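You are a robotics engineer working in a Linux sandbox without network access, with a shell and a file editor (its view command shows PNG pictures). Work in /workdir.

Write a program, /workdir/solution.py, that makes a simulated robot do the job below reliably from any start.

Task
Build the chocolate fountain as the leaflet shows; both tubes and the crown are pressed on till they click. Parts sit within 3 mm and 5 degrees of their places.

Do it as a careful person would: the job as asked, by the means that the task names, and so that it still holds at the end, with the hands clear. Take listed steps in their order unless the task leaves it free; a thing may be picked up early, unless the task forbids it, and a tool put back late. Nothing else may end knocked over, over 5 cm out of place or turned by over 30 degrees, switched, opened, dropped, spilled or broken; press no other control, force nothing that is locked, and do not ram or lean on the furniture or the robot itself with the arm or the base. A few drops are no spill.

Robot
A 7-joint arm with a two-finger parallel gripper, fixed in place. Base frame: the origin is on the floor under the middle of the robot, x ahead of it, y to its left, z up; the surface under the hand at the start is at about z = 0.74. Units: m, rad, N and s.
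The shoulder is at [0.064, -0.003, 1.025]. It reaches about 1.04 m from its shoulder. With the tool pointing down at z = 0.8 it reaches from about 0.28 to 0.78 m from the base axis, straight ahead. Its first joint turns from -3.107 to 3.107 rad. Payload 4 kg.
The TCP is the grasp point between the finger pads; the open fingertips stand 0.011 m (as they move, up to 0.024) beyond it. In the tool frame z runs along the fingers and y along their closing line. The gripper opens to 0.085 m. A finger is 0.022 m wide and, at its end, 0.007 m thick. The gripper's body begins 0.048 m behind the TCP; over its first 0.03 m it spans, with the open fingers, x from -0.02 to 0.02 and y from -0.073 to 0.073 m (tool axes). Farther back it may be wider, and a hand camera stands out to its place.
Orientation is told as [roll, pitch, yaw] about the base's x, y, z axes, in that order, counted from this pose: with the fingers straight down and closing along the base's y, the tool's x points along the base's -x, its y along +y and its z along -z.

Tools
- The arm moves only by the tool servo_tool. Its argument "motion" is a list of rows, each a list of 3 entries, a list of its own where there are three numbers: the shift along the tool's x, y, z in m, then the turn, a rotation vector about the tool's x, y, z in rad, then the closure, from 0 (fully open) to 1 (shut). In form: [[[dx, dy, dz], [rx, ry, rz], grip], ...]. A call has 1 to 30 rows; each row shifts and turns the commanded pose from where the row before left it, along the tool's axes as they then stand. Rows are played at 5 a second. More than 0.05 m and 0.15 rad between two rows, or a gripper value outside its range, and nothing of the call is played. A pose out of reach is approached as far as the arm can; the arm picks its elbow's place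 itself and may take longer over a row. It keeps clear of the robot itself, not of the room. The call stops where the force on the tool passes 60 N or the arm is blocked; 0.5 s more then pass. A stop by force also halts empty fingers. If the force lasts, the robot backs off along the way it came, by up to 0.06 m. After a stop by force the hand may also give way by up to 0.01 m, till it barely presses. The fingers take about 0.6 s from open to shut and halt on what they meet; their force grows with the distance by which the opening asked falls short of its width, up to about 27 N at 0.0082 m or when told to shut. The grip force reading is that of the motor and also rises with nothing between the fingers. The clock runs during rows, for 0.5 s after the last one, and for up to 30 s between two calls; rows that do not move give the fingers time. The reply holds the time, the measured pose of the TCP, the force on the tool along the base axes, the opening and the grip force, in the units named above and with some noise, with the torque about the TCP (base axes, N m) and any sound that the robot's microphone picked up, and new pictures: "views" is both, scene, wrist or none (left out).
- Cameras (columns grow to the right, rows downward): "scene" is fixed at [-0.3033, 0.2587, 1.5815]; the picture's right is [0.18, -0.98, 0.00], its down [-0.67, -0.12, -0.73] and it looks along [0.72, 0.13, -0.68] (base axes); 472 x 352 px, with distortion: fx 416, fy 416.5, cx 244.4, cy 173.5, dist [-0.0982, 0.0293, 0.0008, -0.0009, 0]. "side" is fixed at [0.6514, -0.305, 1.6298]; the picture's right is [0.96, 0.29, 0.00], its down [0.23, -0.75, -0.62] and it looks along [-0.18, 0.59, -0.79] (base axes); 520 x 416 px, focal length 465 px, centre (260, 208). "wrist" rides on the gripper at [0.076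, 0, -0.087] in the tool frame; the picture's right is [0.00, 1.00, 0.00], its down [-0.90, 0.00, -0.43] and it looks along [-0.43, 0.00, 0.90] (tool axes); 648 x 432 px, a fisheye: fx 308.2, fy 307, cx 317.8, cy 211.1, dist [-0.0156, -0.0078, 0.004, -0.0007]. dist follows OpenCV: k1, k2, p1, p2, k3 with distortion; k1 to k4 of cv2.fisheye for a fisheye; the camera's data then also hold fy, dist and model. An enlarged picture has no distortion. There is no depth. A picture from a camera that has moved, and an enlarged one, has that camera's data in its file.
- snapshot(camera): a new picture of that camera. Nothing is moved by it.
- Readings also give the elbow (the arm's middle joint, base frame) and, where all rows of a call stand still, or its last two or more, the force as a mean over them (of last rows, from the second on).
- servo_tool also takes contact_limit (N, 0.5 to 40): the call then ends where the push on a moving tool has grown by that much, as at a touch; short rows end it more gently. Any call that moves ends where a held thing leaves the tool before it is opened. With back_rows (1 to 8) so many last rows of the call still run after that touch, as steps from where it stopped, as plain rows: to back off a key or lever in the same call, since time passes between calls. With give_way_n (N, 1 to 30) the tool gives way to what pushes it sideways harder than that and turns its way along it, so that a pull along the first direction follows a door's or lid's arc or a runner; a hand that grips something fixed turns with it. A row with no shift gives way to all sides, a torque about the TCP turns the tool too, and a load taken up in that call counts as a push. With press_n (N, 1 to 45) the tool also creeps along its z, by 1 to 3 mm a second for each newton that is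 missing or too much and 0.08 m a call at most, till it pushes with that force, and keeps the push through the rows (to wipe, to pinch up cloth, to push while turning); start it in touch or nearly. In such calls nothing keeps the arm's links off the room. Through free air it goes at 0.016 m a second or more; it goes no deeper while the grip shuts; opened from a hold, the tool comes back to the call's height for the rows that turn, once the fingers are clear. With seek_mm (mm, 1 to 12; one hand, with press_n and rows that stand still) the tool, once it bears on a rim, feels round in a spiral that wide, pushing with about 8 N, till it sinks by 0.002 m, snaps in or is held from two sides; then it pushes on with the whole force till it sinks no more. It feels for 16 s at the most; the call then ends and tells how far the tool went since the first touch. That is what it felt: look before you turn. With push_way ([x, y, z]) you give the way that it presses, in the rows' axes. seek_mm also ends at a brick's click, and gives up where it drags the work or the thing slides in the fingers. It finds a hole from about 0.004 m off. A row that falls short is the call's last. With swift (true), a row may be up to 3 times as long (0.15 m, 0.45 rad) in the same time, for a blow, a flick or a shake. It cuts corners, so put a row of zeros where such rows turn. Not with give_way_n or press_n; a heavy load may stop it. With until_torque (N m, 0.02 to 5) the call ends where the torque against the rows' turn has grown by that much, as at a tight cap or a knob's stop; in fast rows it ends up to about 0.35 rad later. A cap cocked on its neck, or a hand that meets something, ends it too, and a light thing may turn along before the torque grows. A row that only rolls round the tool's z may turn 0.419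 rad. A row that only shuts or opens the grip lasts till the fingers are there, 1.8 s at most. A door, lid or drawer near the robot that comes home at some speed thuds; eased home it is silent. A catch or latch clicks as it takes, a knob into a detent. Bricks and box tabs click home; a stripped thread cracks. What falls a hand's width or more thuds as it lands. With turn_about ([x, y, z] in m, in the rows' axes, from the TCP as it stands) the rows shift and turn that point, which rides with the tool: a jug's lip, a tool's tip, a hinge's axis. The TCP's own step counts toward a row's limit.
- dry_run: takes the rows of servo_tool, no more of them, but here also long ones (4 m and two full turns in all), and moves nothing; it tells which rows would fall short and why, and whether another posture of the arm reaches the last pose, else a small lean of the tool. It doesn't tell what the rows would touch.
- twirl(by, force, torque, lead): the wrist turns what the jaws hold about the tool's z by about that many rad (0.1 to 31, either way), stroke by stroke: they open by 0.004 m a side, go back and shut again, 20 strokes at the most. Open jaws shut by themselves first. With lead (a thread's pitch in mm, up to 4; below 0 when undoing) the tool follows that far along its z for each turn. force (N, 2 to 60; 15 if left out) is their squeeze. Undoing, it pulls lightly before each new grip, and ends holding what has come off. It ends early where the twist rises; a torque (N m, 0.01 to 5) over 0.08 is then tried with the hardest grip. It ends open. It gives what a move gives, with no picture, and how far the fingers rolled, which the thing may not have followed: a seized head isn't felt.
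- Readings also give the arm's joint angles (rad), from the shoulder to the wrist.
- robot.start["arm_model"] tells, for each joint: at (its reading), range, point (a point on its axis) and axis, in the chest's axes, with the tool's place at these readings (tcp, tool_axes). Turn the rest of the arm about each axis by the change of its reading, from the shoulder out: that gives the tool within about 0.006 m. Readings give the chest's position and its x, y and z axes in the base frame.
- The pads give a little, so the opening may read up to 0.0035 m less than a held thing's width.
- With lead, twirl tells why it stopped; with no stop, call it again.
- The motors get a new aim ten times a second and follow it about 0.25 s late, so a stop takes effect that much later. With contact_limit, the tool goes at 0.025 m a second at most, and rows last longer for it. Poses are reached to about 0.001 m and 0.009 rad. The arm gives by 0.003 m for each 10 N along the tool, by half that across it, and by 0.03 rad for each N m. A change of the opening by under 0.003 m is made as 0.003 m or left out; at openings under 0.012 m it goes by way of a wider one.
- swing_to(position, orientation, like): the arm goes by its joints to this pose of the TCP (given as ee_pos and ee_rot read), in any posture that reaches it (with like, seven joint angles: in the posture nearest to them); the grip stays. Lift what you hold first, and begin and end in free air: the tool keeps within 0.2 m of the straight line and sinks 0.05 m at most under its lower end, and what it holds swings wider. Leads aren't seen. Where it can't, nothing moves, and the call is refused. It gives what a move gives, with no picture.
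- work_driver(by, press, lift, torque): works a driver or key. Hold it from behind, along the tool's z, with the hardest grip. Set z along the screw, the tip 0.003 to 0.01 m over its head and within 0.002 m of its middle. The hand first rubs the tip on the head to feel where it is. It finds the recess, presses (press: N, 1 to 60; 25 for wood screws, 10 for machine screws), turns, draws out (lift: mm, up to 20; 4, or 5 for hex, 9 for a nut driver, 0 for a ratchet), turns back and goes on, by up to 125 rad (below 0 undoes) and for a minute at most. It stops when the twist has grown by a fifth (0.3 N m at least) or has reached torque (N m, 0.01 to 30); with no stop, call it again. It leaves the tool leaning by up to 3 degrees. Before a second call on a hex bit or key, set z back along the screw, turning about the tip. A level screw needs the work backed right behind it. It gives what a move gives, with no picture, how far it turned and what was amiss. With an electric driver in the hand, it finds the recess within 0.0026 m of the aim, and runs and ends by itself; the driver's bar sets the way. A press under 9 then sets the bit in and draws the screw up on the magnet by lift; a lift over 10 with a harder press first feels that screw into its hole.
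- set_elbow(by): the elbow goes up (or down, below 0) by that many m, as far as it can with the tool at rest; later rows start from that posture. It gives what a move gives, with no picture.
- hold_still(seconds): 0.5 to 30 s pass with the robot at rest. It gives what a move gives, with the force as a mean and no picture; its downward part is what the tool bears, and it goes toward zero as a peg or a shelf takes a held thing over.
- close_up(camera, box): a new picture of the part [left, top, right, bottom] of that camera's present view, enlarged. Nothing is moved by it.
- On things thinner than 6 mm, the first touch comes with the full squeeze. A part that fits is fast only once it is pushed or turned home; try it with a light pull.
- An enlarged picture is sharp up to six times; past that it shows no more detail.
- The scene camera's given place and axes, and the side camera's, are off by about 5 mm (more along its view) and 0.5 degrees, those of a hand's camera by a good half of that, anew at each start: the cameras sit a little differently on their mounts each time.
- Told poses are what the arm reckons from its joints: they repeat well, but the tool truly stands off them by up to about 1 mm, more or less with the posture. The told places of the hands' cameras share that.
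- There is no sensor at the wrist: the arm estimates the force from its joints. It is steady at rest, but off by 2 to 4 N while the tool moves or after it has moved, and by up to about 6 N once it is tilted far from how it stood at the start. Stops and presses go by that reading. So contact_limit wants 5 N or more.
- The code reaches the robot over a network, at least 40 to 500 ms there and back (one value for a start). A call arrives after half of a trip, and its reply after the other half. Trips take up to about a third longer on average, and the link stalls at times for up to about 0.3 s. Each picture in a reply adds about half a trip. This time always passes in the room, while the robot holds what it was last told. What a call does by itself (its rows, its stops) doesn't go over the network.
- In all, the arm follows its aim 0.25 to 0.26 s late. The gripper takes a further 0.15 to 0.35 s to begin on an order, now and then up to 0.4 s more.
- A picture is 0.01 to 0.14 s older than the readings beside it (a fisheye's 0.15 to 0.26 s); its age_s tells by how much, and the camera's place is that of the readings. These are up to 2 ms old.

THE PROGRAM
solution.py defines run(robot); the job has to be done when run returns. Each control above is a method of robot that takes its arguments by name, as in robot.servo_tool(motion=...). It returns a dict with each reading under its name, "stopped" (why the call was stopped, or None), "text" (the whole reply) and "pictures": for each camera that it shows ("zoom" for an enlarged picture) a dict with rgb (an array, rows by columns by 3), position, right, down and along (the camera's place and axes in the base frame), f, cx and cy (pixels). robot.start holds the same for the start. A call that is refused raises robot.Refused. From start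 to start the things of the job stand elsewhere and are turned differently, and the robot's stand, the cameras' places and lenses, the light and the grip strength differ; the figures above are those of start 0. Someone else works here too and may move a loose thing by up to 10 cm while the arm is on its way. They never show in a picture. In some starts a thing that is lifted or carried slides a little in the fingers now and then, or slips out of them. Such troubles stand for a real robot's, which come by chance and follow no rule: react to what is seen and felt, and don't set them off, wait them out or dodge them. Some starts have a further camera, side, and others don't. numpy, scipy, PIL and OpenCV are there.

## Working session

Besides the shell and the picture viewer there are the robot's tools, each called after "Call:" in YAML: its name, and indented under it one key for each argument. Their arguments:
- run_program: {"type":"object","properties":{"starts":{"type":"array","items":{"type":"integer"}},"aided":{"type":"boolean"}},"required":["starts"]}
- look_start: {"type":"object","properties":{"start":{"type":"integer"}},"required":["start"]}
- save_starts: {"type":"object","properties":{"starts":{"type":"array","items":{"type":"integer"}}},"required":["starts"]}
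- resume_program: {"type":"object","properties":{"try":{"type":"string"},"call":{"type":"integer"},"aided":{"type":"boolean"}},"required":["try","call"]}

Start 0 reads:
t: 0.0
ee_pos: [0.2877, 0.3588, 1.0372]
ee_rot: [0.0, 0.002, 0.002]
ft_force: [0.0, 0.0, 0.0]
moment: [0.0, 0.0, 0.0]
finger_gap: 0.0851
grip_force: 0.0
joint angles: [0.969, 0.295, -0.044, 1.538, 0.01, 1.311, 2.131]
elbow: [0.133, 0.0971, 1.428]
chest position: [-0.0001, -0.0001, 1.0247]
chest axes: [[1.0, 0.0, 0.0], [0.0, 1.0, 0.0], [0.0, 0.0, 1.0]]
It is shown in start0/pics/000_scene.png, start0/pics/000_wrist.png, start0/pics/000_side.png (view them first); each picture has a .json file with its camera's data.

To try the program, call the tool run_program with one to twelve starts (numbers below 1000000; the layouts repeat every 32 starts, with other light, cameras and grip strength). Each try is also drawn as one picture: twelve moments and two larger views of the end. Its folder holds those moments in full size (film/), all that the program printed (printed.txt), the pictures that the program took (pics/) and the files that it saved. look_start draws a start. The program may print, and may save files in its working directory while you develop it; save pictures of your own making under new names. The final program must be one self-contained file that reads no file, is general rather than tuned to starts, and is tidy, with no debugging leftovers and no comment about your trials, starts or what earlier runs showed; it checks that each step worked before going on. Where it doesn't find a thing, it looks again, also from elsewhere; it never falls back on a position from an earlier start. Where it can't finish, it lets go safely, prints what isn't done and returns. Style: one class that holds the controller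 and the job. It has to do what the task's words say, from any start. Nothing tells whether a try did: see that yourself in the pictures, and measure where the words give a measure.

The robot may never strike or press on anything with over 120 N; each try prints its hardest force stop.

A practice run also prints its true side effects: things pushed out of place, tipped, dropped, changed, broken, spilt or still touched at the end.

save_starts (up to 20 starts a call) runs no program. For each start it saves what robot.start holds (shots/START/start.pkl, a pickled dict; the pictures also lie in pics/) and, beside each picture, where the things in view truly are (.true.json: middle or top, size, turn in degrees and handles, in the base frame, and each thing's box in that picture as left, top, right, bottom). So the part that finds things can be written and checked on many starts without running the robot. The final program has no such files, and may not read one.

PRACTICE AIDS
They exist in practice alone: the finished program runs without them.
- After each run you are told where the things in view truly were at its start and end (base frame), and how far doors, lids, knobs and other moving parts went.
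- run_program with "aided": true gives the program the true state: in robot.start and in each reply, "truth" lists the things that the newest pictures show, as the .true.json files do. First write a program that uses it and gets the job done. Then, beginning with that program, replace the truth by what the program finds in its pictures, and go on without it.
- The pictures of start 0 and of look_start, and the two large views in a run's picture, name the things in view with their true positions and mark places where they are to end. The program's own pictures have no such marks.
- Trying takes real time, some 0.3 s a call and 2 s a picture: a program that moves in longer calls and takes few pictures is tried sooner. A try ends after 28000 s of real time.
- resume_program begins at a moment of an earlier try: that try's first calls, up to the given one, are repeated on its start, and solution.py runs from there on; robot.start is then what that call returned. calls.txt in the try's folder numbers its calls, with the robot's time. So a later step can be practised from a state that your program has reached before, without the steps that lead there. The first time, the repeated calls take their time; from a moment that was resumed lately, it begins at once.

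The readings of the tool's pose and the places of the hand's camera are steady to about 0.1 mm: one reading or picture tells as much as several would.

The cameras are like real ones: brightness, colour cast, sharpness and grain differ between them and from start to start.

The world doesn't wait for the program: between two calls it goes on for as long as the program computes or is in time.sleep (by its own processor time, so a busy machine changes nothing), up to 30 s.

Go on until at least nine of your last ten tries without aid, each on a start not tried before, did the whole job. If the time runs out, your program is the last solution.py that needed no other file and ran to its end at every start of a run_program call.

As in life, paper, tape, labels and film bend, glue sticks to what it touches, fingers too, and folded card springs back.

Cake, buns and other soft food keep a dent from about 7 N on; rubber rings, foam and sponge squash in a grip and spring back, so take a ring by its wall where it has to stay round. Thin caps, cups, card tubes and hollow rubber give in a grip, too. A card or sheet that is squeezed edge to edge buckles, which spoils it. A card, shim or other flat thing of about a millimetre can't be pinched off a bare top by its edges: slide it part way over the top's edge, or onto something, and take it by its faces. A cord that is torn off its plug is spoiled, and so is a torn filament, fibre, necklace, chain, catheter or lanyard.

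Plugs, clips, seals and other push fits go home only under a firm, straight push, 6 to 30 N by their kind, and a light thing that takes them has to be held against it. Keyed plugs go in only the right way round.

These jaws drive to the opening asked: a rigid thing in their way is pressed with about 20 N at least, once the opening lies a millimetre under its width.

```bash
cd /workdir; ls -laR . | head -50; cat start0/pics/*.json; nproc; free -g; python3 -V; pip list 2>/dev/null
```

```text
.:
total 16
drwxr-xr-x  4 agent agent 4096 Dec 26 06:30 .
drwxr-xr-x 22 root  root  4096 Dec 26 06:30 ..
drwxr-xr-x  2 agent agent 4096 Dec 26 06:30 pics
drwxr-xr-x  3 agent agent 4096 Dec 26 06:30 start0

./pics:
total 8
drwxr-xr-x 2 agent agent 4096 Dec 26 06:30 .
drwxr-xr-x 4 agent agent 4096 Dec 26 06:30 ..

./start0:
total 12
drwxr-xr-x 3 agent agent 4096 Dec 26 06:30 .
drwxr-xr-x 4 agent agent 4096 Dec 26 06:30 ..
drwxr-xr-x 2 agent agent 4096 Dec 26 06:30 pics

./start0/pics:
total 932
drwxr-xr-x 2 agent agent   4096 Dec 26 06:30 .
drwxr-xr-x 3 agent agent   4096 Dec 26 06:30 ..
-rw-r--r-- 1 agent agent    278 Jan  1  1970 000_scene.json
-rw-r--r-- 1 agent agent 229723 Jan  1  1970 000_scene.png
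-rw-r--r-- 1 agent agent    196 Jan  1  1970 000_side.json
-rw-r--r-- 1 agent agent 315119 Jan  1  1970 000_side.png
-rw-r--r-- 1 agent agent    271 Jan  1  1970 000_wrist.json
-rw-r--r-- 1 agent agent 383163 Jan  1  1970 000_wrist.png
{"position": [-0.3033, 0.2587, 1.5815], "right": [0.1759, -0.9844, 0.0], "down": [-0.6725, -0.1201, -0.7303], "along": [0.7189, 0.1284, -0.6832], "f": 416.0, "cx": 244.4, "cy": 173.5, "fy": 416.5, "dist": [-0.0982, 0.0293, 0.0008, -0.0009, 0], "model": "radial", "age_s": 0.095}{"position": [0.6514, -0.305, 1.6298], "right": [0.9575, 0.2883, 0.0], "down": [0.2263, -0.7517, -0.6195], "along": [-0.1786, 0.5932, -0.785], "f": 465.1, "cx": 260.0, "cy": 208.0, "age_s": 0.066}{"position": [0.2107, 0.3588, 1.124], "right": [-0.0015, 1.0, 0.0015], "down": [0.9037, 0.0007, 0.4282], "along": [0.4282, 0.0019, -0.9037], "f": 308.2, "cx": 317.8, "cy": 211.1, "fy": 307.0, "dist": [-0.0156, -0.0078, 0.004, -0.0007], "model": "fisheye", "age_s": 0.239}2
               total        used        free      shared  buff/cache   available
Mem:               3           0           3           0           0           3
Swap:              0           0           0
Python 3.13.15
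```

View /workdir/start0/pics/000_scene.png

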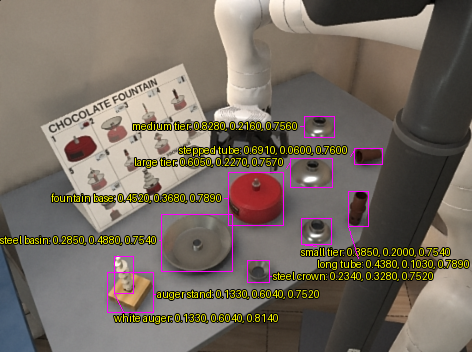

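View /workdir/start0/pics/000_wrist.png

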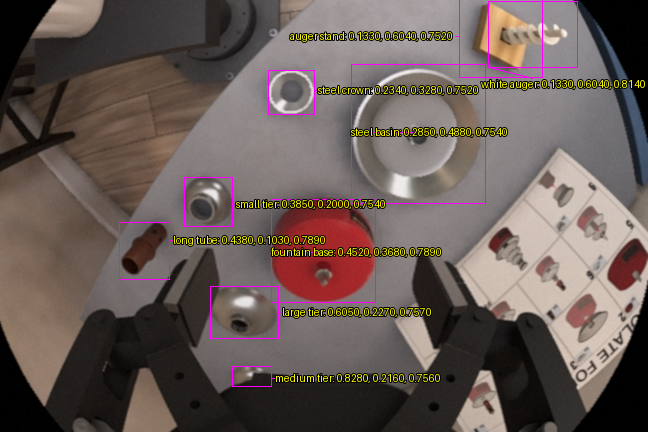

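View /workdir/start0/pics/000_side.png

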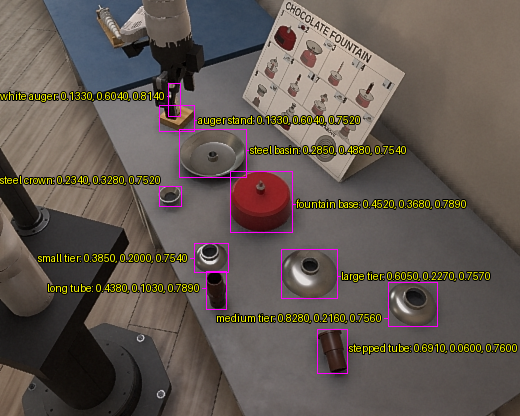

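Call:
save_starts:
  starts: [0,1,2,3,4,5,6,7,8,9,10,11,12,13,14,15,16,17,18,19]

```text
shots/0: start.pkl, pics/000_scene.true.json, pics/000_wrist.true.json, pics/000_side.true.json
shots/1: start.pkl, pics/000_scene.true.json, pics/000_wrist.true.json, pics/000_side.true.json
shots/2: start.pkl, pics/000_scene.true.json, pics/000_wrist.true.json, pics/000_side.true.json
shots/3: start.pkl, pics/000_scene.true.json, pics/000_wrist.true.json, pics/000_side.true.json
shots/4: start.pkl, pics/000_scene.true.json, pics/000_wrist.true.json, pics/000_side.true.json
shots/5: start.pkl, pics/000_scene.true.json, pics/000_wrist.true.json, pics/000_side.true.json
shots/6: start.pkl, pics/000_scene.true.json, pics/000_wrist.true.json, pics/000_side.true.json
shots/7: start.pkl, pics/000_scene.true.json, pics/000_wrist.true.json, pics/000_side.true.json
shots/8: start.pkl, pics/000_scene.true.json, pics/000_wrist.true.json, pics/000_side.true.json
shots/9: start.pkl, pics/000_scene.true.json, pics/000_wrist.true.json, pics/000_side.true.json
shots/10: start.pkl, pics/000_scene.true.json, pics/000_wrist.true.json, pics/000_side.true.json
shots/11: start.pkl, pics/000_scene.true.json, pics/000_wrist.true.json, pics/000_side.true.json
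shots/12: start.pkl, pics/000_scene.true.json, pics/000_wrist.true.json, pics/000_side.true.json
shots/13: start.pkl, pics/000_scene.true.json, pics/000_wrist.true.json, pics/000_side.true.json
shots/14: start.pkl, pics/000_scene.true.json, pics/000_wrist.true.json, pics/000_side.true.json
shots/15: start.pkl, pics/000_scene.true.json, pics/000_wrist.true.json, pics/000_side.true.json
shots/16: start.pkl, pics/000_scene.true.json, pics/000_wrist.true.json, pics/000_side.true.json
shots/17: start.pkl, pics/000_scene.true.json, pics/000_wrist.true.json, pics/000_side.true.json
shots/18: start.pkl, pics/000_scene.true.json, pics/000_wrist.true.json, pics/000_side.true.json
shots/19: start.pkl, pics/000_scene.true.json, pics/000_wrist.true.json, pics/000_side.true.json
```

Call:
save_starts:
  starts: [20,21,22,23,24,25,26,27,28,29,30,31,32,33,34,35,36,37,38,39]

```text
shots/20: start.pkl, pics/000_scene.true.json, pics/000_wrist.true.json, pics/000_side.true.json
shots/21: start.pkl, pics/000_scene.true.json, pics/000_wrist.true.json, pics/000_side.true.json
shots/22: start.pkl, pics/000_scene.true.json, pics/000_wrist.true.json, pics/000_side.true.json
shots/23: start.pkl, pics/000_scene.true.json, pics/000_wrist.true.json, pics/000_side.true.json
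shots/24: start.pkl, pics/000_scene.true.json, pics/000_wrist.true.json, pics/000_side.true.json
shots/25: start.pkl, pics/000_scene.true.json, pics/000_wrist.true.json, pics/000_side.true.json
shots/26: start.pkl, pics/000_scene.true.json, pics/000_wrist.true.json, pics/000_side.true.json
shots/27: start.pkl, pics/000_scene.true.json, pics/000_wrist.true.json, pics/000_side.true.json
shots/28: start.pkl, pics/000_scene.true.json, pics/000_wrist.true.json, pics/000_side.true.json
shots/29: start.pkl, pics/000_scene.true.json, pics/000_wrist.true.json, pics/000_side.true.json
shots/30: start.pkl, pics/000_scene.true.json, pics/000_wrist.true.json, pics/000_side.true.json
shots/31: start.pkl, pics/000_scene.true.json, pics/000_wrist.true.json, pics/000_side.true.json
shots/32: start.pkl, pics/000_scene.true.json, pics/000_wrist.true.json, pics/000_side.true.json
shots/33: start.pkl, pics/000_scene.true.json, pics/000_wrist.true.json, pics/000_side.true.json
shots/34: start.pkl, pics/000_scene.true.json, pics/000_wrist.true.json, pics/000_side.true.json
shots/35: start.pkl, pics/000_scene.true.json, pics/000_wrist.true.json, pics/000_side.true.json
shots/36: start.pkl, pics/000_scene.true.json, pics/000_wrist.true.json, pics/000_side.true.json
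shots/37: start.pkl, pics/000_scene.true.json, pics/000_wrist.true.json, pics/000_side.true.json
shots/38: start.pkl, pics/000_scene.true.json, pics/000_wrist.true.json, pics/000_side.true.json
shots/39: start.pkl, pics/000_scene.true.json, pics/000_wrist.true.json, pics/000_side.true.json
```

```bash
cd /workdir; cat > dev/summ2.py <<'E'
import pickle,json,glob,os,numpy as np,cv2
from collections import defaultdict
R=defaultdict(list)
for s in range(40):
    th={}
    for f in glob.glob(f'shots/{s}/pics/*.true.json'):
        for t in json.load(open(f))['things']: th[t['name']]=t
    print(s,' '.join('%s:%.2f,%.2f(%d)'%(n.split()[0][:5],*t['centre'][:2],t['tilt']) for n,t in sorted(th.items())))
    for n,t in th.items(): R[n].append((tuple(t['size']),t['tilt'],tuple(t['foot_top_z']),round(float(np.hypot(*t['centre'][:2])),2)))
for n,v in R.items():
    print(n,set(x[:3] for x in v),min(x[3] for x in v),max(x[3] for x in v))
for cam,nm in (('scene','a'),('side','b')):
  for k in range(2):
    ims=[]
    for s in range(k*16,k*16+16):
        d=pickle.load(open(f'shots/{s}/start.pkl','rb'))
        im=cv2.resize(d['pictures'][cam]['rgb'][:,:,::-1],(480,370)); cv2.putText(im,str(s),(5,20),0,.7,(0,255,255),2); ims.append(im)
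    cv2.imwrite(f'dev/m_{cam}{k}.png',np.vstack([np.hstack(ims[i*4:i*4+4]) for i in range(4)]))
E
python3 dev/summ2.py
cat > solution.py <<'E'
import numpy as np
def run(robot):
    r=robot.close_up(camera='side',box=[240,0,410,185])
    print(r['text'])
    r=robot.close_up(camera='scene',box=[35,55,215,235])
    r=robot.close_up(camera='side',box=[160,80,300,240])
    r=robot.close_up(camera='side',box=[180,230,440,390])
E
```

```text
0 auger:0.13,0.60(0) fount:0.45,0.37(0) large:0.60,0.23(0) long:0.44,0.10(0) mediu:0.83,0.22(0) small:0.39,0.20(0) steel:0.28,0.49(0) steel:0.23,0.33(0) stepp:0.69,0.06(97) white:0.13,0.60(0)
1 auger:0.19,0.46(0) fount:0.50,0.33(0) large:0.70,0.27(0) long:0.51,0.17(86) mediu:0.72,0.01(0) small:0.63,0.41(0) steel:0.37,0.50(0) steel:0.28,0.35(0) stepp:0.61,0.14(97) white:0.19,0.46(0)
2 fount:0.42,0.50(0) large:0.56,0.38(0) long:0.25,0.41(86) mediu:0.71,0.26(0) small:0.43,0.20(0) steel:0.19,0.60(0) steel:0.12,0.42(0) stepp:0.34,0.34(97) white:0.07,0.74(0)
3 auger:0.11,0.56(0) fount:0.55,0.43(0) large:0.66,0.31(0) long:0.57,0.16(86) mediu:0.74,0.16(0) small:0.43,0.31(0) steel:0.35,0.54(0) steel:0.30,0.30(0) stepp:0.68,0.03(97) white:0.11,0.56(0)
4 auger:0.05,0.57(0) fount:0.41,0.39(0) large:0.62,0.32(0) long:0.32,0.27(86) mediu:0.78,0.26(0) small:0.42,0.17(0) steel:0.26,0.52(0) steel:0.21,0.36(0) stepp:0.55,0.06(97) white:0.05,0.57(0)
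5 fount:0.44,0.35(0) large:0.61,0.23(0) long:0.52,0.09(86) mediu:0.80,0.14(0) small:0.42,0.16(0) steel:0.30,0.49(0) steel:0.34,0.28(0) stepp:0.55,0.01(97) white:0.15,0.58(0)
6 fount:0.42,0.40(0) large:0.62,0.34(0) long:0.44,0.11(86) mediu:0.71,0.20(0) small:0.56,0.12(0) steel:0.25,0.52(0) steel:0.09,0.58(0) stepp:0.44,0.24(97) white:0.17,0.65(0)
7 fount:0.31,0.32(0) large:0.56,0.31(0) long:0.44,0.08(86) mediu:0.69,0.20(0) small:0.36,0.17(0) steel:0.26,0.58(0) steel:0.46,0.39(0) stepp:0.54,0.04(97) white:0.06,0.63(0)
8 fount:0.38,0.35(0) large:0.51,0.24(0) long:0.34,0.17(86) mediu:0.69,0.27(0) small:0.42,0.08(0) steel:0.28,0.52(0) steel:0.21,0.34(0) stepp:0.61,0.13(97) white:0.04,0.53(0)
9 auger:0.22,0.65(0) fount:0.50,0.41(0) large:0.62,0.28(0) long:0.68,0.12(86) mediu:0.80,0.23(0) small:0.47,0.24(0) steel:0.35,0.53(0) steel:0.27,0.42(0) stepp:0.46,0.12(97) white:0.22,0.65(0)
10 fount:0.38,0.50(0) large:0.56,0.39(0) long:0.32,0.29(86) mediu:0.46,0.24(0) small:0.26,0.39(0) steel:0.22,0.60(0) steel:0.05,0.69(0) stepp:0.59,0.15(97) white:0.16,0.76(0)
11 fount:0.39,0.51(0) large:0.65,0.46(0) long:0.43,0.34(86) mediu:0.76,0.32(0) small:0.54,0.27(0) steel:0.29,0.69(0) steel:0.26,0.45(0) stepp:0.62,0.19(97) white:0.10,0.62(0)
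12 fount:0.43,0.40(0) large:0.57,0.29(0) long:0.74,0.06(86) mediu:0.76,0.27(0) small:0.52,0.11(0) steel:0.28,0.52(0) steel:0.46,0.22(0) stepp:0.62,0.17(97) white:0.20,0.70(0)
13 fount:0.45,0.42(0) large:0.64,0.36(0) long:0.36,0.29(86) mediu:0.75,0.24(0) small:0.59,0.20(0) steel:0.29,0.57(0) steel:0.18,0.48(0) stepp:0.68,0.12(97) white:0.19,0.68(0)
14 auger:0.10,0.54(0) fount:0.40,0.32(0) fount:0.43,0.63(0) large:0.57,0.23(0) long:0.71,-0.02(86) mediu:0.79,0.14(0) small:0.47,0.06(0) steel:0.26,0.45(0) steel:0.28,0.22(0) stepp:0.63,0.06(97) white:0.10,0.54(0)
15 auger:0.57,0.42(0) fount:0.57,0.02(0) large:0.63,-0.14(0) long:0.74,-0.03(86) mediu:0.70,-0.32(0) small:0.43,-0.06(0) steel:0.58,0.20(0) steel:0.44,0.10(0) stepp:0.50,-0.17(97) white:0.57,0.42(0)
16 auger:0.10,0.61(0) fount:0.35,0.58(0) large:0.41,0.38(0) long:0.71,0.07(86) mediu:0.58,0.23(0) small:0.42,0.16(0) steel:0.16,0.47(0) steel:0.30,0.30(0) stepp:0.67,0.31(97) white:0.10,0.61(0)
17 auger:0.26,0.65(0) fount:0.57,0.39(0) large:0.70,0.28(0) long:0.40,0.30(86) mediu:0.87,0.23(0) small:0.76,-0.04(0) steel:0.41,0.52(0) steel:0.20,0.51(0) stepp:0.54,0.15(97) white:0.26,0.65(0)
18 auger:0.12,0.55(0) fount:0.33,0.22(0) fount:0.49,0.63(0) large:0.52,0.14(0) long:0.45,0.34(86) mediu:0.72,0.34(0) small:0.56,-0.03(0) steel:0.28,0.46(0) steel:0.17,0.34(0) stepp:0.73,0.11(97) white:0.12,0.55(0)
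19 fount:0.56,0.45(0) large:0.75,0.37(0) long:0.67,0.25(86) mediu:0.89,0.27(0) small:0.53,0.23(0) steel:0.38,0.57(0) steel:0.46,0.30(0) stepp:0.75,0.14(97) white:0.23,0.64(0)
20 auger:0.18,0.61(0) fount:0.53,0.41(0) large:0.67,0.32(0) long:0.84,0.28(86) mediu:0.72,0.14(0) small:0.42,0.28(0) steel:0.34,0.53(0) steel:0.54,0.20(0) stepp:0.61,0.07(97) white:0.18,0.61(0)
21 fount:0.51,0.39(0) large:0.75,0.28(0) long:0.71,-0.04(86) mediu:0.56,0.10(0) small:0.47,0.23(0) steel:0.34,0.53(0) steel:0.36,0.33(0) stepp:0.82,0.08(97) white:0.12,0.57(0)
22 auger:0.17,0.61(0) fount:0.44,0.34(0) large:0.59,0.49(0) long:0.69,0.34(86) mediu:0.72,0.16(0) small:0.58,0.24(0) steel:0.39,0.59(0) steel:0.30,0.44(0) stepp:0.51,0.13(97) white:0.17,0.61(0)
23 fount:0.32,0.41(0) large:0.44,0.31(0) long:0.57,0.22(86) mediu:0.65,0.13(0) small:0.53,0.02(0) steel:0.19,0.54(0) steel:0.18,0.32(0) stepp:0.65,0.39(97) white:-0.01,0.50(0)
24 fount:0.33,0.46(0) large:0.57,0.40(0) long:0.57,0.14(86) mediu:0.69,0.21(0) small:0.34,0.22(0) steel:0.18,0.59(0) steel:0.02,0.54(0) stepp:0.47,0.20(97) white:0.05,0.70(0)
25 fount:0.48,0.47(0) large:0.68,0.42(0) long:0.53,0.19(86) mediu:0.78,0.29(0) small:0.40,0.32(0) steel:0.36,0.61(0) steel:0.22,0.55(0) stepp:0.59,0.29(97) white:0.18,0.65(0)
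26 fount:0.51,0.40(0) large:0.65,0.26(0) long:0.88,0.14(86) mediu:0.61,0.10(0) small:0.83,0.32(0) steel:0.38,0.56(0) steel:0.33,0.34(0) stepp:0.43,0.25(97) white:0.20,0.59(0)
27 auger:0.16,0.56(0) fount:0.40,0.32(0) fount:0.43,0.70(0) large:0.57,0.20(0) long:0.41,0.12(86) mediu:0.62,-0.11(0) small:0.22,0.25(0) steel:0.26,0.45(0) steel:0.07,0.49(0) stepp:0.49,0.06(97) white:0.16,0.56(0)
28 fount:0.32,0.39(0) large:0.50,0.32(0) long:0.41,0.23(86) mediu:0.66,0.19(0) small:0.31,0.15(0) steel:0.17,0.51(0) steel:0.13,0.34(0) stepp:0.52,0.15(97) white:0.03,0.62(0)
29 fount:0.46,0.37(0) large:0.66,0.31(0) long:0.34,0.28(86) mediu:0.85,0.25(0) small:0.57,0.13(0) steel:0.30,0.50(0) steel:0.46,0.17(0) stepp:0.74,0.03(97) white:0.16,0.60(0)
30 fount:0.43,0.31(0) large:0.55,0.20(0) long:0.48,0.04(86) mediu:0.74,0.14(0) small:0.33,0.16(0) steel:0.23,0.42(0) steel:0.43,0.12(0) stepp:0.60,-0.03(97) white:0.09,0.51(0)
31 auger:0.57,0.47(0) fount:0.50,0.09(0) large:0.64,-0.11(0) long:0.37,-0.19(86) mediu:0.52,-0.25(0) small:0.41,-0.08(0) steel:0.53,0.28(0) steel:0.36,0.07(0) stepp:0.35,-0.27(97) white:0.57,0.47(0)
32 fount:0.45,0.37(0) large:0.60,0.23(0) long:0.44,0.10(0) mediu:0.83,0.22(0) small:0.39,0.20(0) steel:0.28,0.49(0) steel:0.23,0.33(0) stepp:0.69,0.06(97) white:0.13,0.60(0)
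33 auger:0.19,0.46(0) fount:0.50,0.33(0) large:0.70,0.27(0) long:0.51,0.17(86) mediu:0.72,0.01(0) small:0.63,0.41(0) steel:0.37,0.50(0) steel:0.28,0.35(0) stepp:0.61,0.14(97) white:0.19,0.46(0)
34 fount:0.42,0.50(0) large:0.56,0.38(0) long:0.25,0.41(86) mediu:0.71,0.26(0) small:0.43,0.20(0) steel:0.19,0.60(0) steel:0.12,0.42(0) stepp:0.34,0.34(97) white:0.07,0.74(0)
35 auger:0.11,0.56(0) fount:0.55,0.44(0) large:0.66,0.31(0) long:0.57,0.16(86) mediu:0.74,0.16(0) small:0.43,0.31(0) steel:0.35,0.54(0) steel:0.30,0.30(0) stepp:0.68,0.03(97) white:0.11,0.56(0)
36 auger:0.05,0.57(0) fount:0.41,0.39(0) large:0.62,0.32(0) long:0.32,0.27(86) mediu:0.78,0.26(0) small:0.42,0.17(0) steel:0.26,0.52(0) steel:0.21,0.36(0) stepp:0.55,0.06(97) white:0.05,0.57(0)
37 fount:0.44,0.35(0) large:0.61,0.23(0) long:0.52,0.09(86) mediu:0.80,0.14(0) small:0.42,0.16(0) steel:0.30,0.49(0) steel:0.34,0.28(0) stepp:0.55,0.01(97) white:0.15,0.58(0)
38 fount:0.42,0.40(0) large:0.62,0.34(0) long:0.44,0.11(86) mediu:0.71,0.20(0) small:0.56,0.12(0) steel:0.25,0.52(0) steel:0.09,0.58(0) stepp:0.44,0.24(97) white:0.17,0.65(0)
39 fount:0.31,0.32(0) large:0.56,0.31(0) long:0.44,0.08(86) mediu:0.69,0.20(0) small:0.36,0.17(0) steel:0.26,0.58(0) steel:0.46,0.39(0) stepp:0.54,0.04(97) white:0.06,0.63(0)
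fountain base {((0.15, 0.15, 0.098), 0, (0.74, 0.838))} 0.39 0.72
steel basin {((0.172, 0.172, 0.028), 0, (0.74, 0.768))} 0.48 0.75
white auger {((0.025, 0.025, 0.133), 0, (0.748, 0.881))} 0.49 0.78
large tier {((0.124, 0.124, 0.034), 0, (0.74, 0.774))} 0.54 0.83
medium tier {((0.1, 0.1, 0.031), 0, (0.74, 0.771))} 0.52 0.93
small tier {((0.076, 0.076, 0.028), 0, (0.74, 0.768))} 0.33 0.89
long tube {((0.041, 0.041, 0.098), 86, (0.736, 0.784)), ((0.041, 0.041, 0.098), 0, (0.74, 0.838))} 0.38 0.89
stepped tube {((0.048, 0.048, 0.07), 97, (0.732, 0.788))} 0.44 0.82
steel crown {((0.052, 0.052, 0.024), 0, (0.74, 0.764))} 0.36 0.69
auger stand {((0.07, 0.07, 0.024), 0, (0.74, 0.764))} 0.49 0.74
fountain leaflet {((0.42, 0.193, 0.265), 0, (0.74, 1.005))} 0.77 0.82
```

View /workdir/dev/m_side0.png

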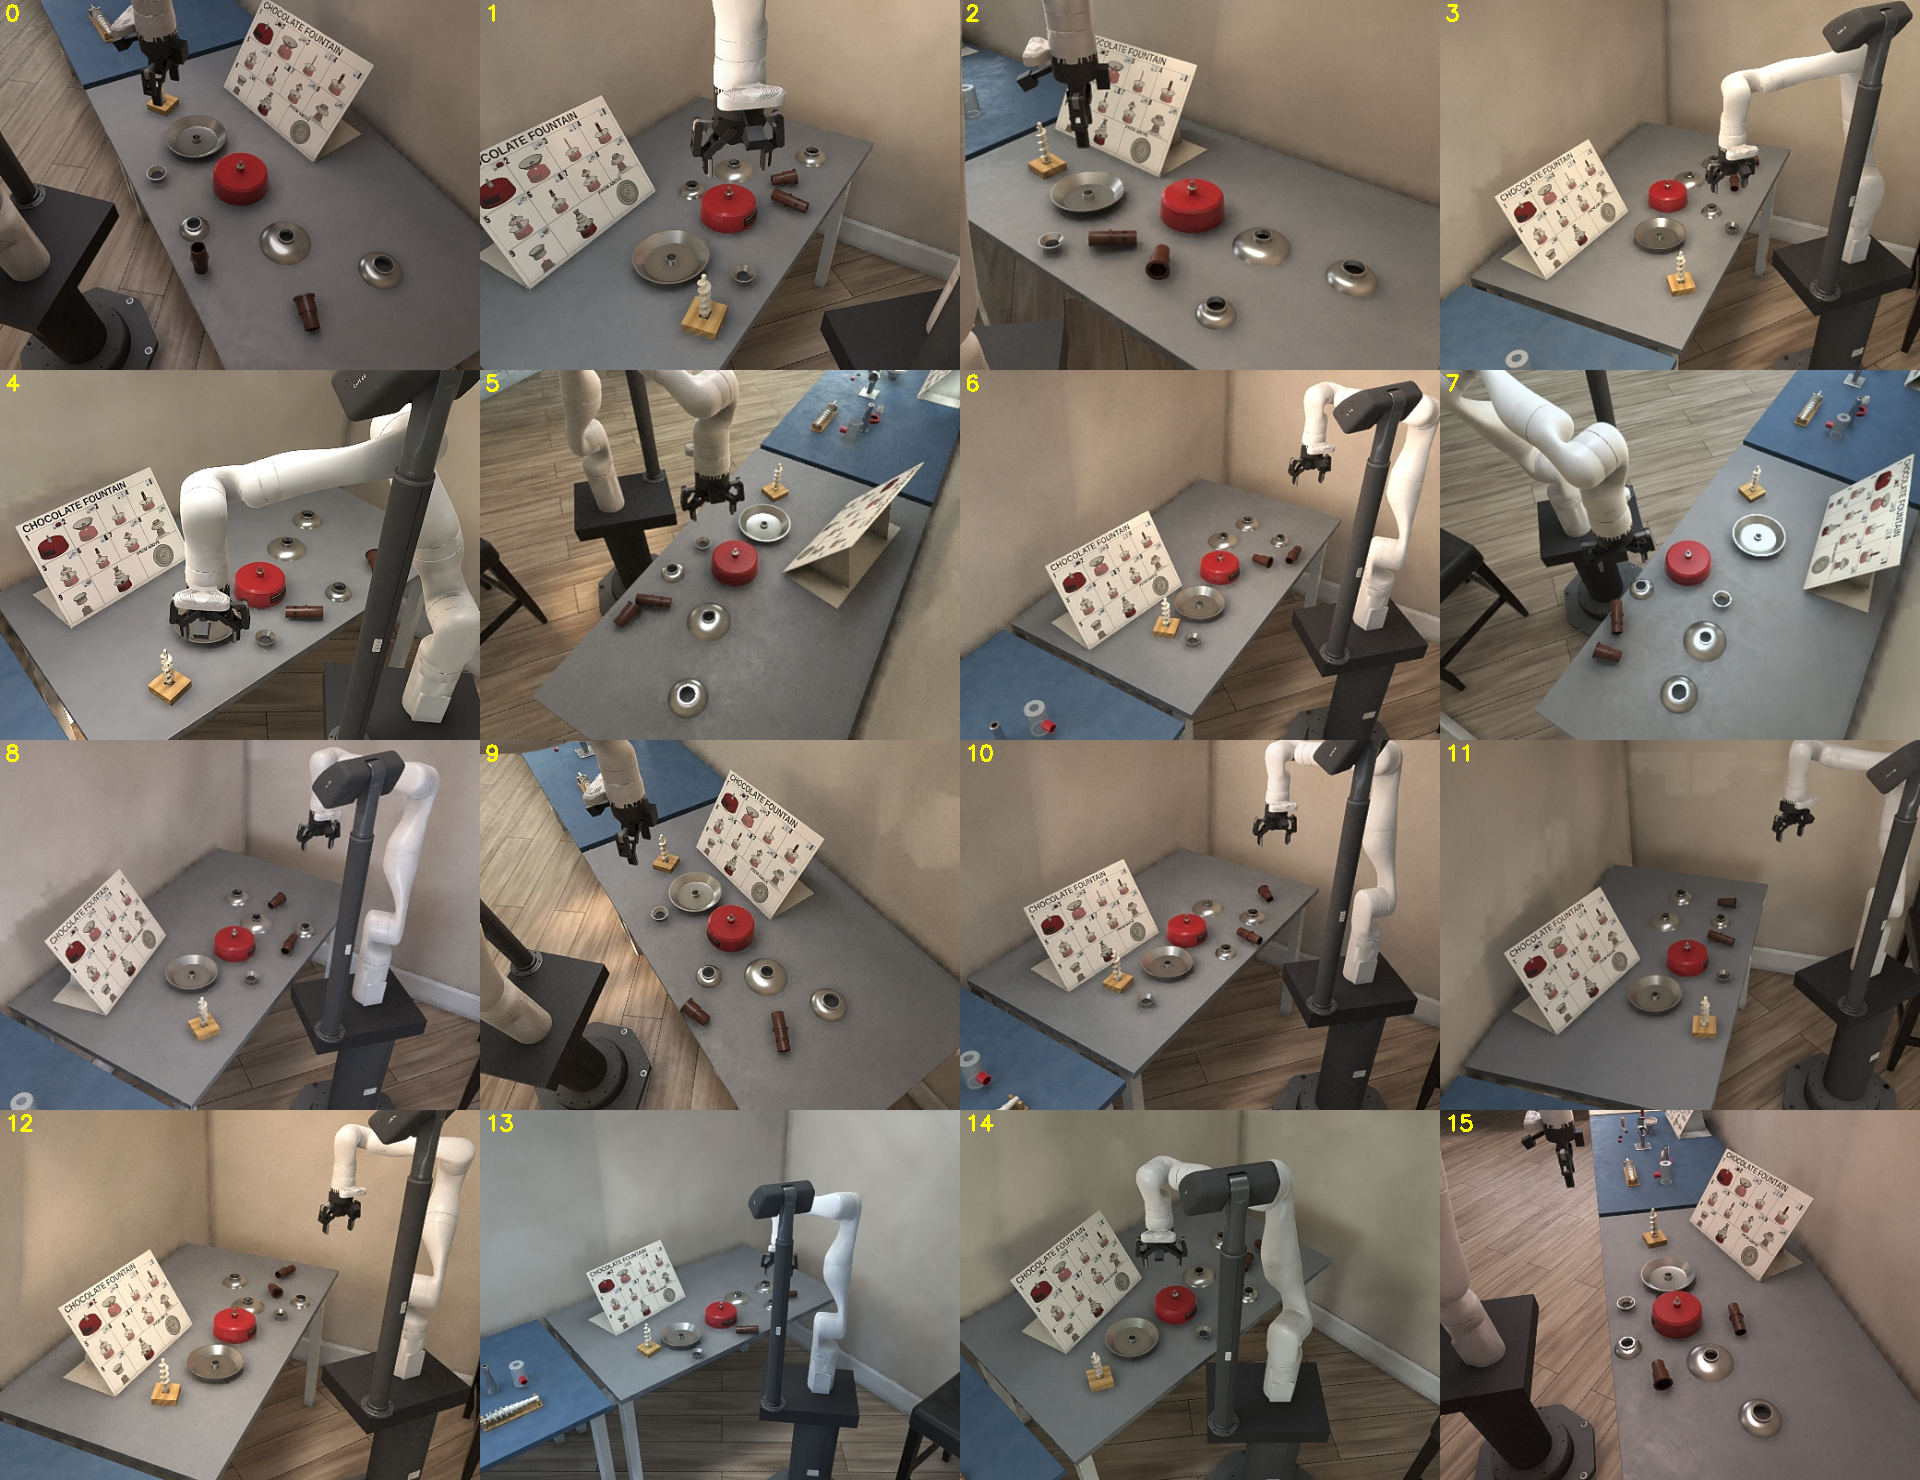

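Call:
run_program:
  starts: [0]
  aided: true

```text
start 0: the program ran to its end; ended at 1 s after 4 calls; force stops 0; side effects: none; picture: runs/003_start0/film.png
truly, at the start (base frame, m): fountain base middle [0.452, 0.368, 0.789], turned -146.0 degrees; steel basin middle [0.285, 0.488, 0.754], turned -47.0 degrees; white auger middle [0.133, 0.604, 0.814], turned -13.0 degrees; large tier middle [0.605, 0.227, 0.757], turned -29.0 degrees; medium tier middle [0.828, 0.216, 0.756], turned -12.0 degrees; small tier middle [0.385, 0.2, 0.754], turned -90.0 degrees; long tube middle [0.438, 0.103, 0.789], turned -34.0 degrees; stepped tube middle [0.691, 0.06, 0.76], turned -63.0 degrees; steel crown middle [0.234, 0.328, 0.752], turned 97.0 degrees; auger stand middle [0.133, 0.604, 0.752], turned -13.0 degrees
truly, at the end (base frame, m): fountain base middle [0.452, 0.368, 0.789], turned -146.0 degrees; steel basin middle [0.285, 0.488, 0.754], turned -47.0 degrees; white auger middle [0.133, 0.604, 0.814], turned -13.0 degrees; large tier middle [0.605, 0.227, 0.757], turned -29.0 degrees; medium tier middle [0.828, 0.216, 0.756], turned -12.0 degrees; small tier middle [0.385, 0.2, 0.754], turned -90.0 degrees; long tube middle [0.438, 0.103, 0.789], turned -34.0 degrees; stepped tube middle [0.691, 0.06, 0.76], turned -63.0 degrees; steel crown middle [0.234, 0.328, 0.752], turned 97.0 degrees; auger stand middle [0.133, 0.604, 0.752], turned -13.0 degrees
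2.25 times; it has an f, cx and cy of its own
```

```bash
cd /workdir; ls -R runs/003_start0; cat runs/003_start0/printed.txt runs/003_start0/calls.txt; cat runs/003_start0/pics/001*.json
```

```text
runs/003_start0:
calls.txt
film
film.png
pics
printed.txt
solution.py

runs/003_start0/film:
00_0s.png
01_0s.png
02_0s.png
03_0s.png
04_0s.png
05_0s.png
06_1s.png
07_1s.png
08_1s.png
09_1s.png
10_1s.png
11_1s.png

runs/003_start0/pics:
000_scene.json
000_scene.png
000_side.json
000_side.png
000_wrist.json
000_wrist.png
001_zoom.json
001_zoom.png
002_zoom.json
002_zoom.png
003_zoom.json
003_zoom.png
004_zoom.json
004_zoom.png
2.25 times; it has an f, cx and cy of its own
1 0.1 s close_up
2 0.4 s close_up
3 0.7 s close_up
4 1.0 s close_up
{"position": [0.6514, -0.305, 1.6298], "right": [0.9575, 0.2883, 0.0], "down": [0.2263, -0.7517, -0.6195], "along": [-0.1786, 0.5932, -0.785], "f": 1045.8, "cx": 113.8, "cy": 467.7, "age_s": 0.053}
```

View /workdir/runs/003_start0/pics/001_zoom.png

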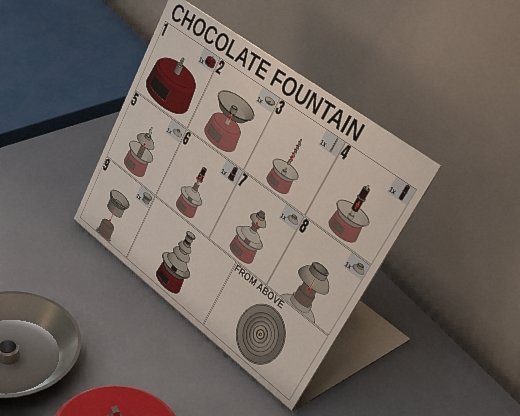

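View /workdir/runs/003_start0/pics/004_zoom.png

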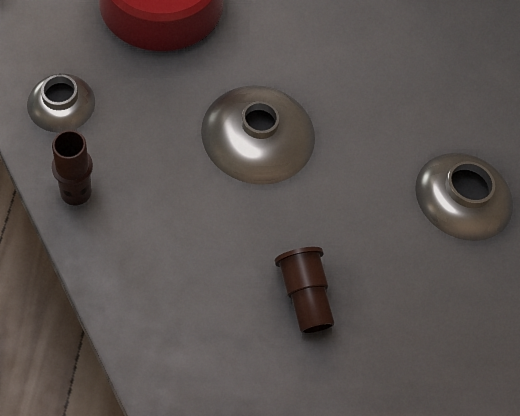

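View /workdir/runs/003_start0/film.png

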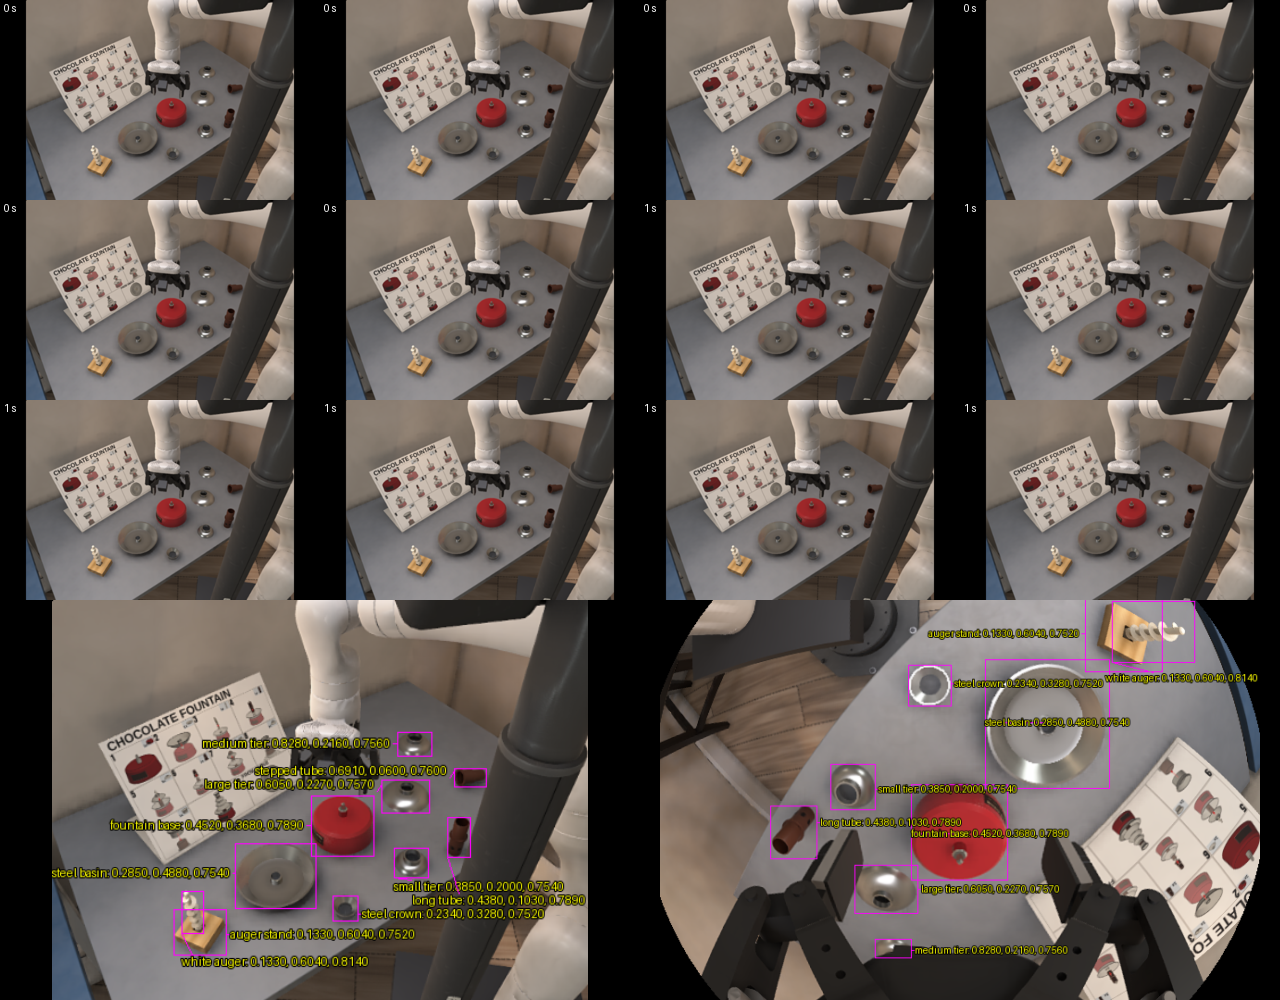

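```bash
cd /workdir; cat > solution.py <<'E'
import numpy as np, cv2
def run(robot):
    # start 4, side camera
    for i,(x,y) in enumerate([(10,150),(70,135),(125,110),(40,215),(95,195),(145,170),(65,250)]):
        r=robot.close_up(camera='side',box=[x,y,x+87,y+69])
E
python3 -c "
import cv2
im=cv2.imread('shots/4/pics/000_side.png');cv2.imwrite('dev/t.png',cv2.resize(im,None,fx=2,fy=2))"
```

```text
(no output)
```

View /workdir/dev/t.png

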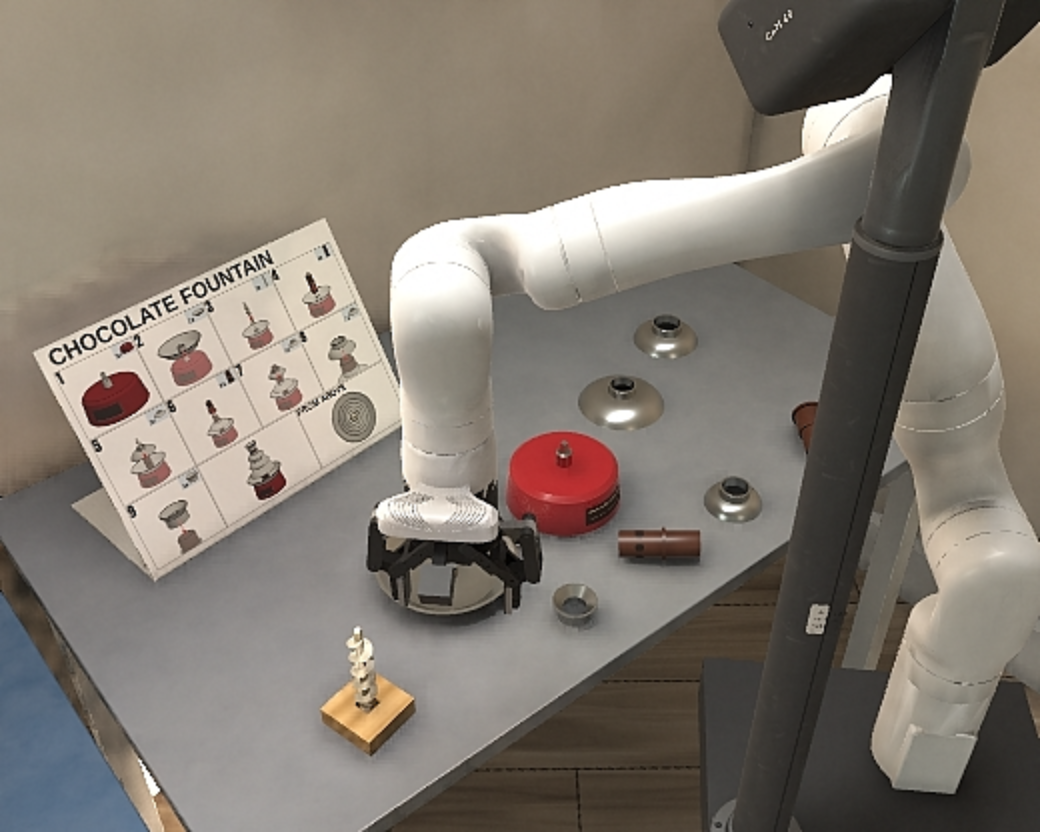

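```bash
cd /workdir; grep -A12 "START 14 " dev/summ.txt; grep -A12 "START 18 " dev/summ.txt | grep leaf;  grep -A12 "START 27 " dev/summ.txt | grep leaf; cat > dev/base.py <<'E'
import numpy as np, cv2
from scipy.spatial.transform import Rotation as Rot, Slerp
R0=np.diag([-1.,1.,-1.])
def tool_R(r): return Rot.from_euler('xyz',r['ee_rot']).as_matrix()@R0
def frame(z,y):
    z=np.array(z,float);z/=np.linalg.norm(z);y=np.array(y,float);y-=z*(y@z);y/=np.linalg.norm(y)
    return np.column_stack([np.cross(y,z),y,z])
class B:
    def __init__(s,robot):
        s.robot=robot; s.r=robot.start; s.grip=0.; s.truth={}; s.upd(s.r)
    def upd(s,r):
        s.r=r; s.p=np.array(r['ee_pos']); s.R=tool_R(r)
        for t in r.get('truth',[]) or []: s.truth[t['name']]=t
        return r
    def rows(s,p,R,step=.04,turn=.14,p0=None,Rs=None):
        p0=s.p if p0 is None else p0; Rs=s.R if Rs is None else Rs
        rv=Rot.from_matrix(Rs.T@R).as_rotvec()
        n=max(1,int(np.ceil(np.linalg.norm(p-p0)/step)),int(np.ceil(np.linalg.norm(rv)/turn)))
        out=[];Rc=Rs
        for i in range(n):
            out.append([(Rc.T@(p-p0)/n).tolist(),(rv/n).tolist(),s.grip]); Rc=Rc@Rot.from_rotvec(rv/n).as_matrix()
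        return out
    def move(s,p,R=None,step=.04,views=None,**k):
        p=np.array(p,float);R=s.R if R is None else R
        rows=s.rows(p,R,step)
        while rows:
            a=dict(k); 
            if views and len(rows)<=30: a['views']=views
            r=s.upd(s.robot.servo_tool(motion=rows[:30],**a)); rows=rows[30:]
            if r['stopped']: break
        print('move',np.round(p,4),'->',r['ee_pos'],'roterr %.4f'%Rot.from_matrix(s.R.T@R).magnitude(),r['ft_force'],r['stopped'],r['joint angles'],'t',r['t'])
        return r
E
cat > dev/e1.py <<'E'
CAM=np.array([.076,0,-.087]); AL=np.array([-.43,0,.903])
def look(b,target,dirn,dist):
    dirn=np.array(dirn,float);dirn/=np.linalg.norm(dirn)
    y=np.cross([0,0,1.],dirn);y/=np.linalg.norm(y)
    Rc=frame(dirn,y)
    R=Rc@Rot.from_rotvec([0,np.arctan2(.43,.903),0]).as_matrix()
    p=np.array(target)-dirn*dist-R@CAM
    return p,R
def run(robot):
    b=B(robot)
    print(robot.start['truth'])
    L=b.truth['fountain leaflet']; c=np.array(L['centre']); a=np.radians(L['yaw'])
    h=np.array([np.cos(a),np.sin(a),0]); n=np.array([-h[1],h[0],0])
    if n@c<0: n=-n
    p,R=look(b,c-n*.02,n*.8+np.array([0,0,-.6]),.33)
    b.move(b.p+[0,0,.05]); r=b.move(p,R,views='both'); print(r['text'])
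    r=robot.snapshot(camera='wrist'); print(r['text'])
    for y in (70,160,240):
        for x in (130,230,330,410):
            r=robot.close_up(camera='wrist',box=[x,y,x+135,y+90])
    print(r['text'])
E
cat dev/base.py dev/e1.py > solution.py
```

```text
START 14 [0.3066, 0.3426, 1.0472] [0.0, 0.0, 0.0] ['scene', 'wrist', 'side'] sh [0.06, 0.0, -0.1284] [-0.0, 0.0002, 1.0246] scene [ 0.6906 -0.4149  1.5729]
    fountain base [0.4, 0.316, 0.789] [0.15, 0.15, 0.098] -34.0 0 [0.74, 0.838] r=0.51
    steel basin [0.255, 0.453, 0.754] [0.172, 0.172, 0.028] -47.0 0 [0.74, 0.768] r=0.52
    white auger [0.095, 0.537, 0.814] [0.025, 0.025, 0.133] -71.0 0 [0.748, 0.881] r=0.55
    large tier [0.575, 0.235, 0.757] [0.124, 0.124, 0.034] -120.0 0 [0.74, 0.774] r=0.62
    medium tier [0.791, 0.141, 0.756] [0.1, 0.1, 0.031] 75.0 0 [0.74, 0.771] r=0.80
    small tier [0.471, 0.061, 0.754] [0.076, 0.076, 0.028] -40.0 0 [0.74, 0.768] r=0.47
    long tube [0.715, -0.018, 0.76] [0.041, 0.041, 0.098] 28.0 86 [0.736, 0.784] r=0.72
    stepped tube [0.629, 0.06, 0.76] [0.048, 0.048, 0.07] 165.0 97 [0.732, 0.788] r=0.63
    steel crown [0.279, 0.223, 0.752] [0.052, 0.052, 0.024] 127.0 0 [0.74, 0.764] r=0.36
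    fountain leaflet [0.432, 0.634, 0.873] [0.42, 0.193, 0.265] -31.0 0 [0.74, 1.005] r=0.77
    auger stand [0.095, 0.537, 0.752] [0.07, 0.07, 0.024] -71.0 0 [0.74, 0.764] r=0.55
START 15 [0.3418, 0.3072, 1.0791] [0.0, 0.004, -0.005] ['scene', 'wrist', 'side'] sh [0.06, 0.0, -0.1284] [-0.0001, 0.0, 1.0248] scene [-0.0836  0.4903  1.3963]
    fountain leaflet [0.495, 0.629, 0.873] [0.42, 0.193, 0.265] -33.0 0 [0.74, 1.005] r=0.80
    fountain leaflet [0.432, 0.7, 0.873] [0.42, 0.193, 0.265] -62.0 0 [0.74, 1.005] r=0.82
```

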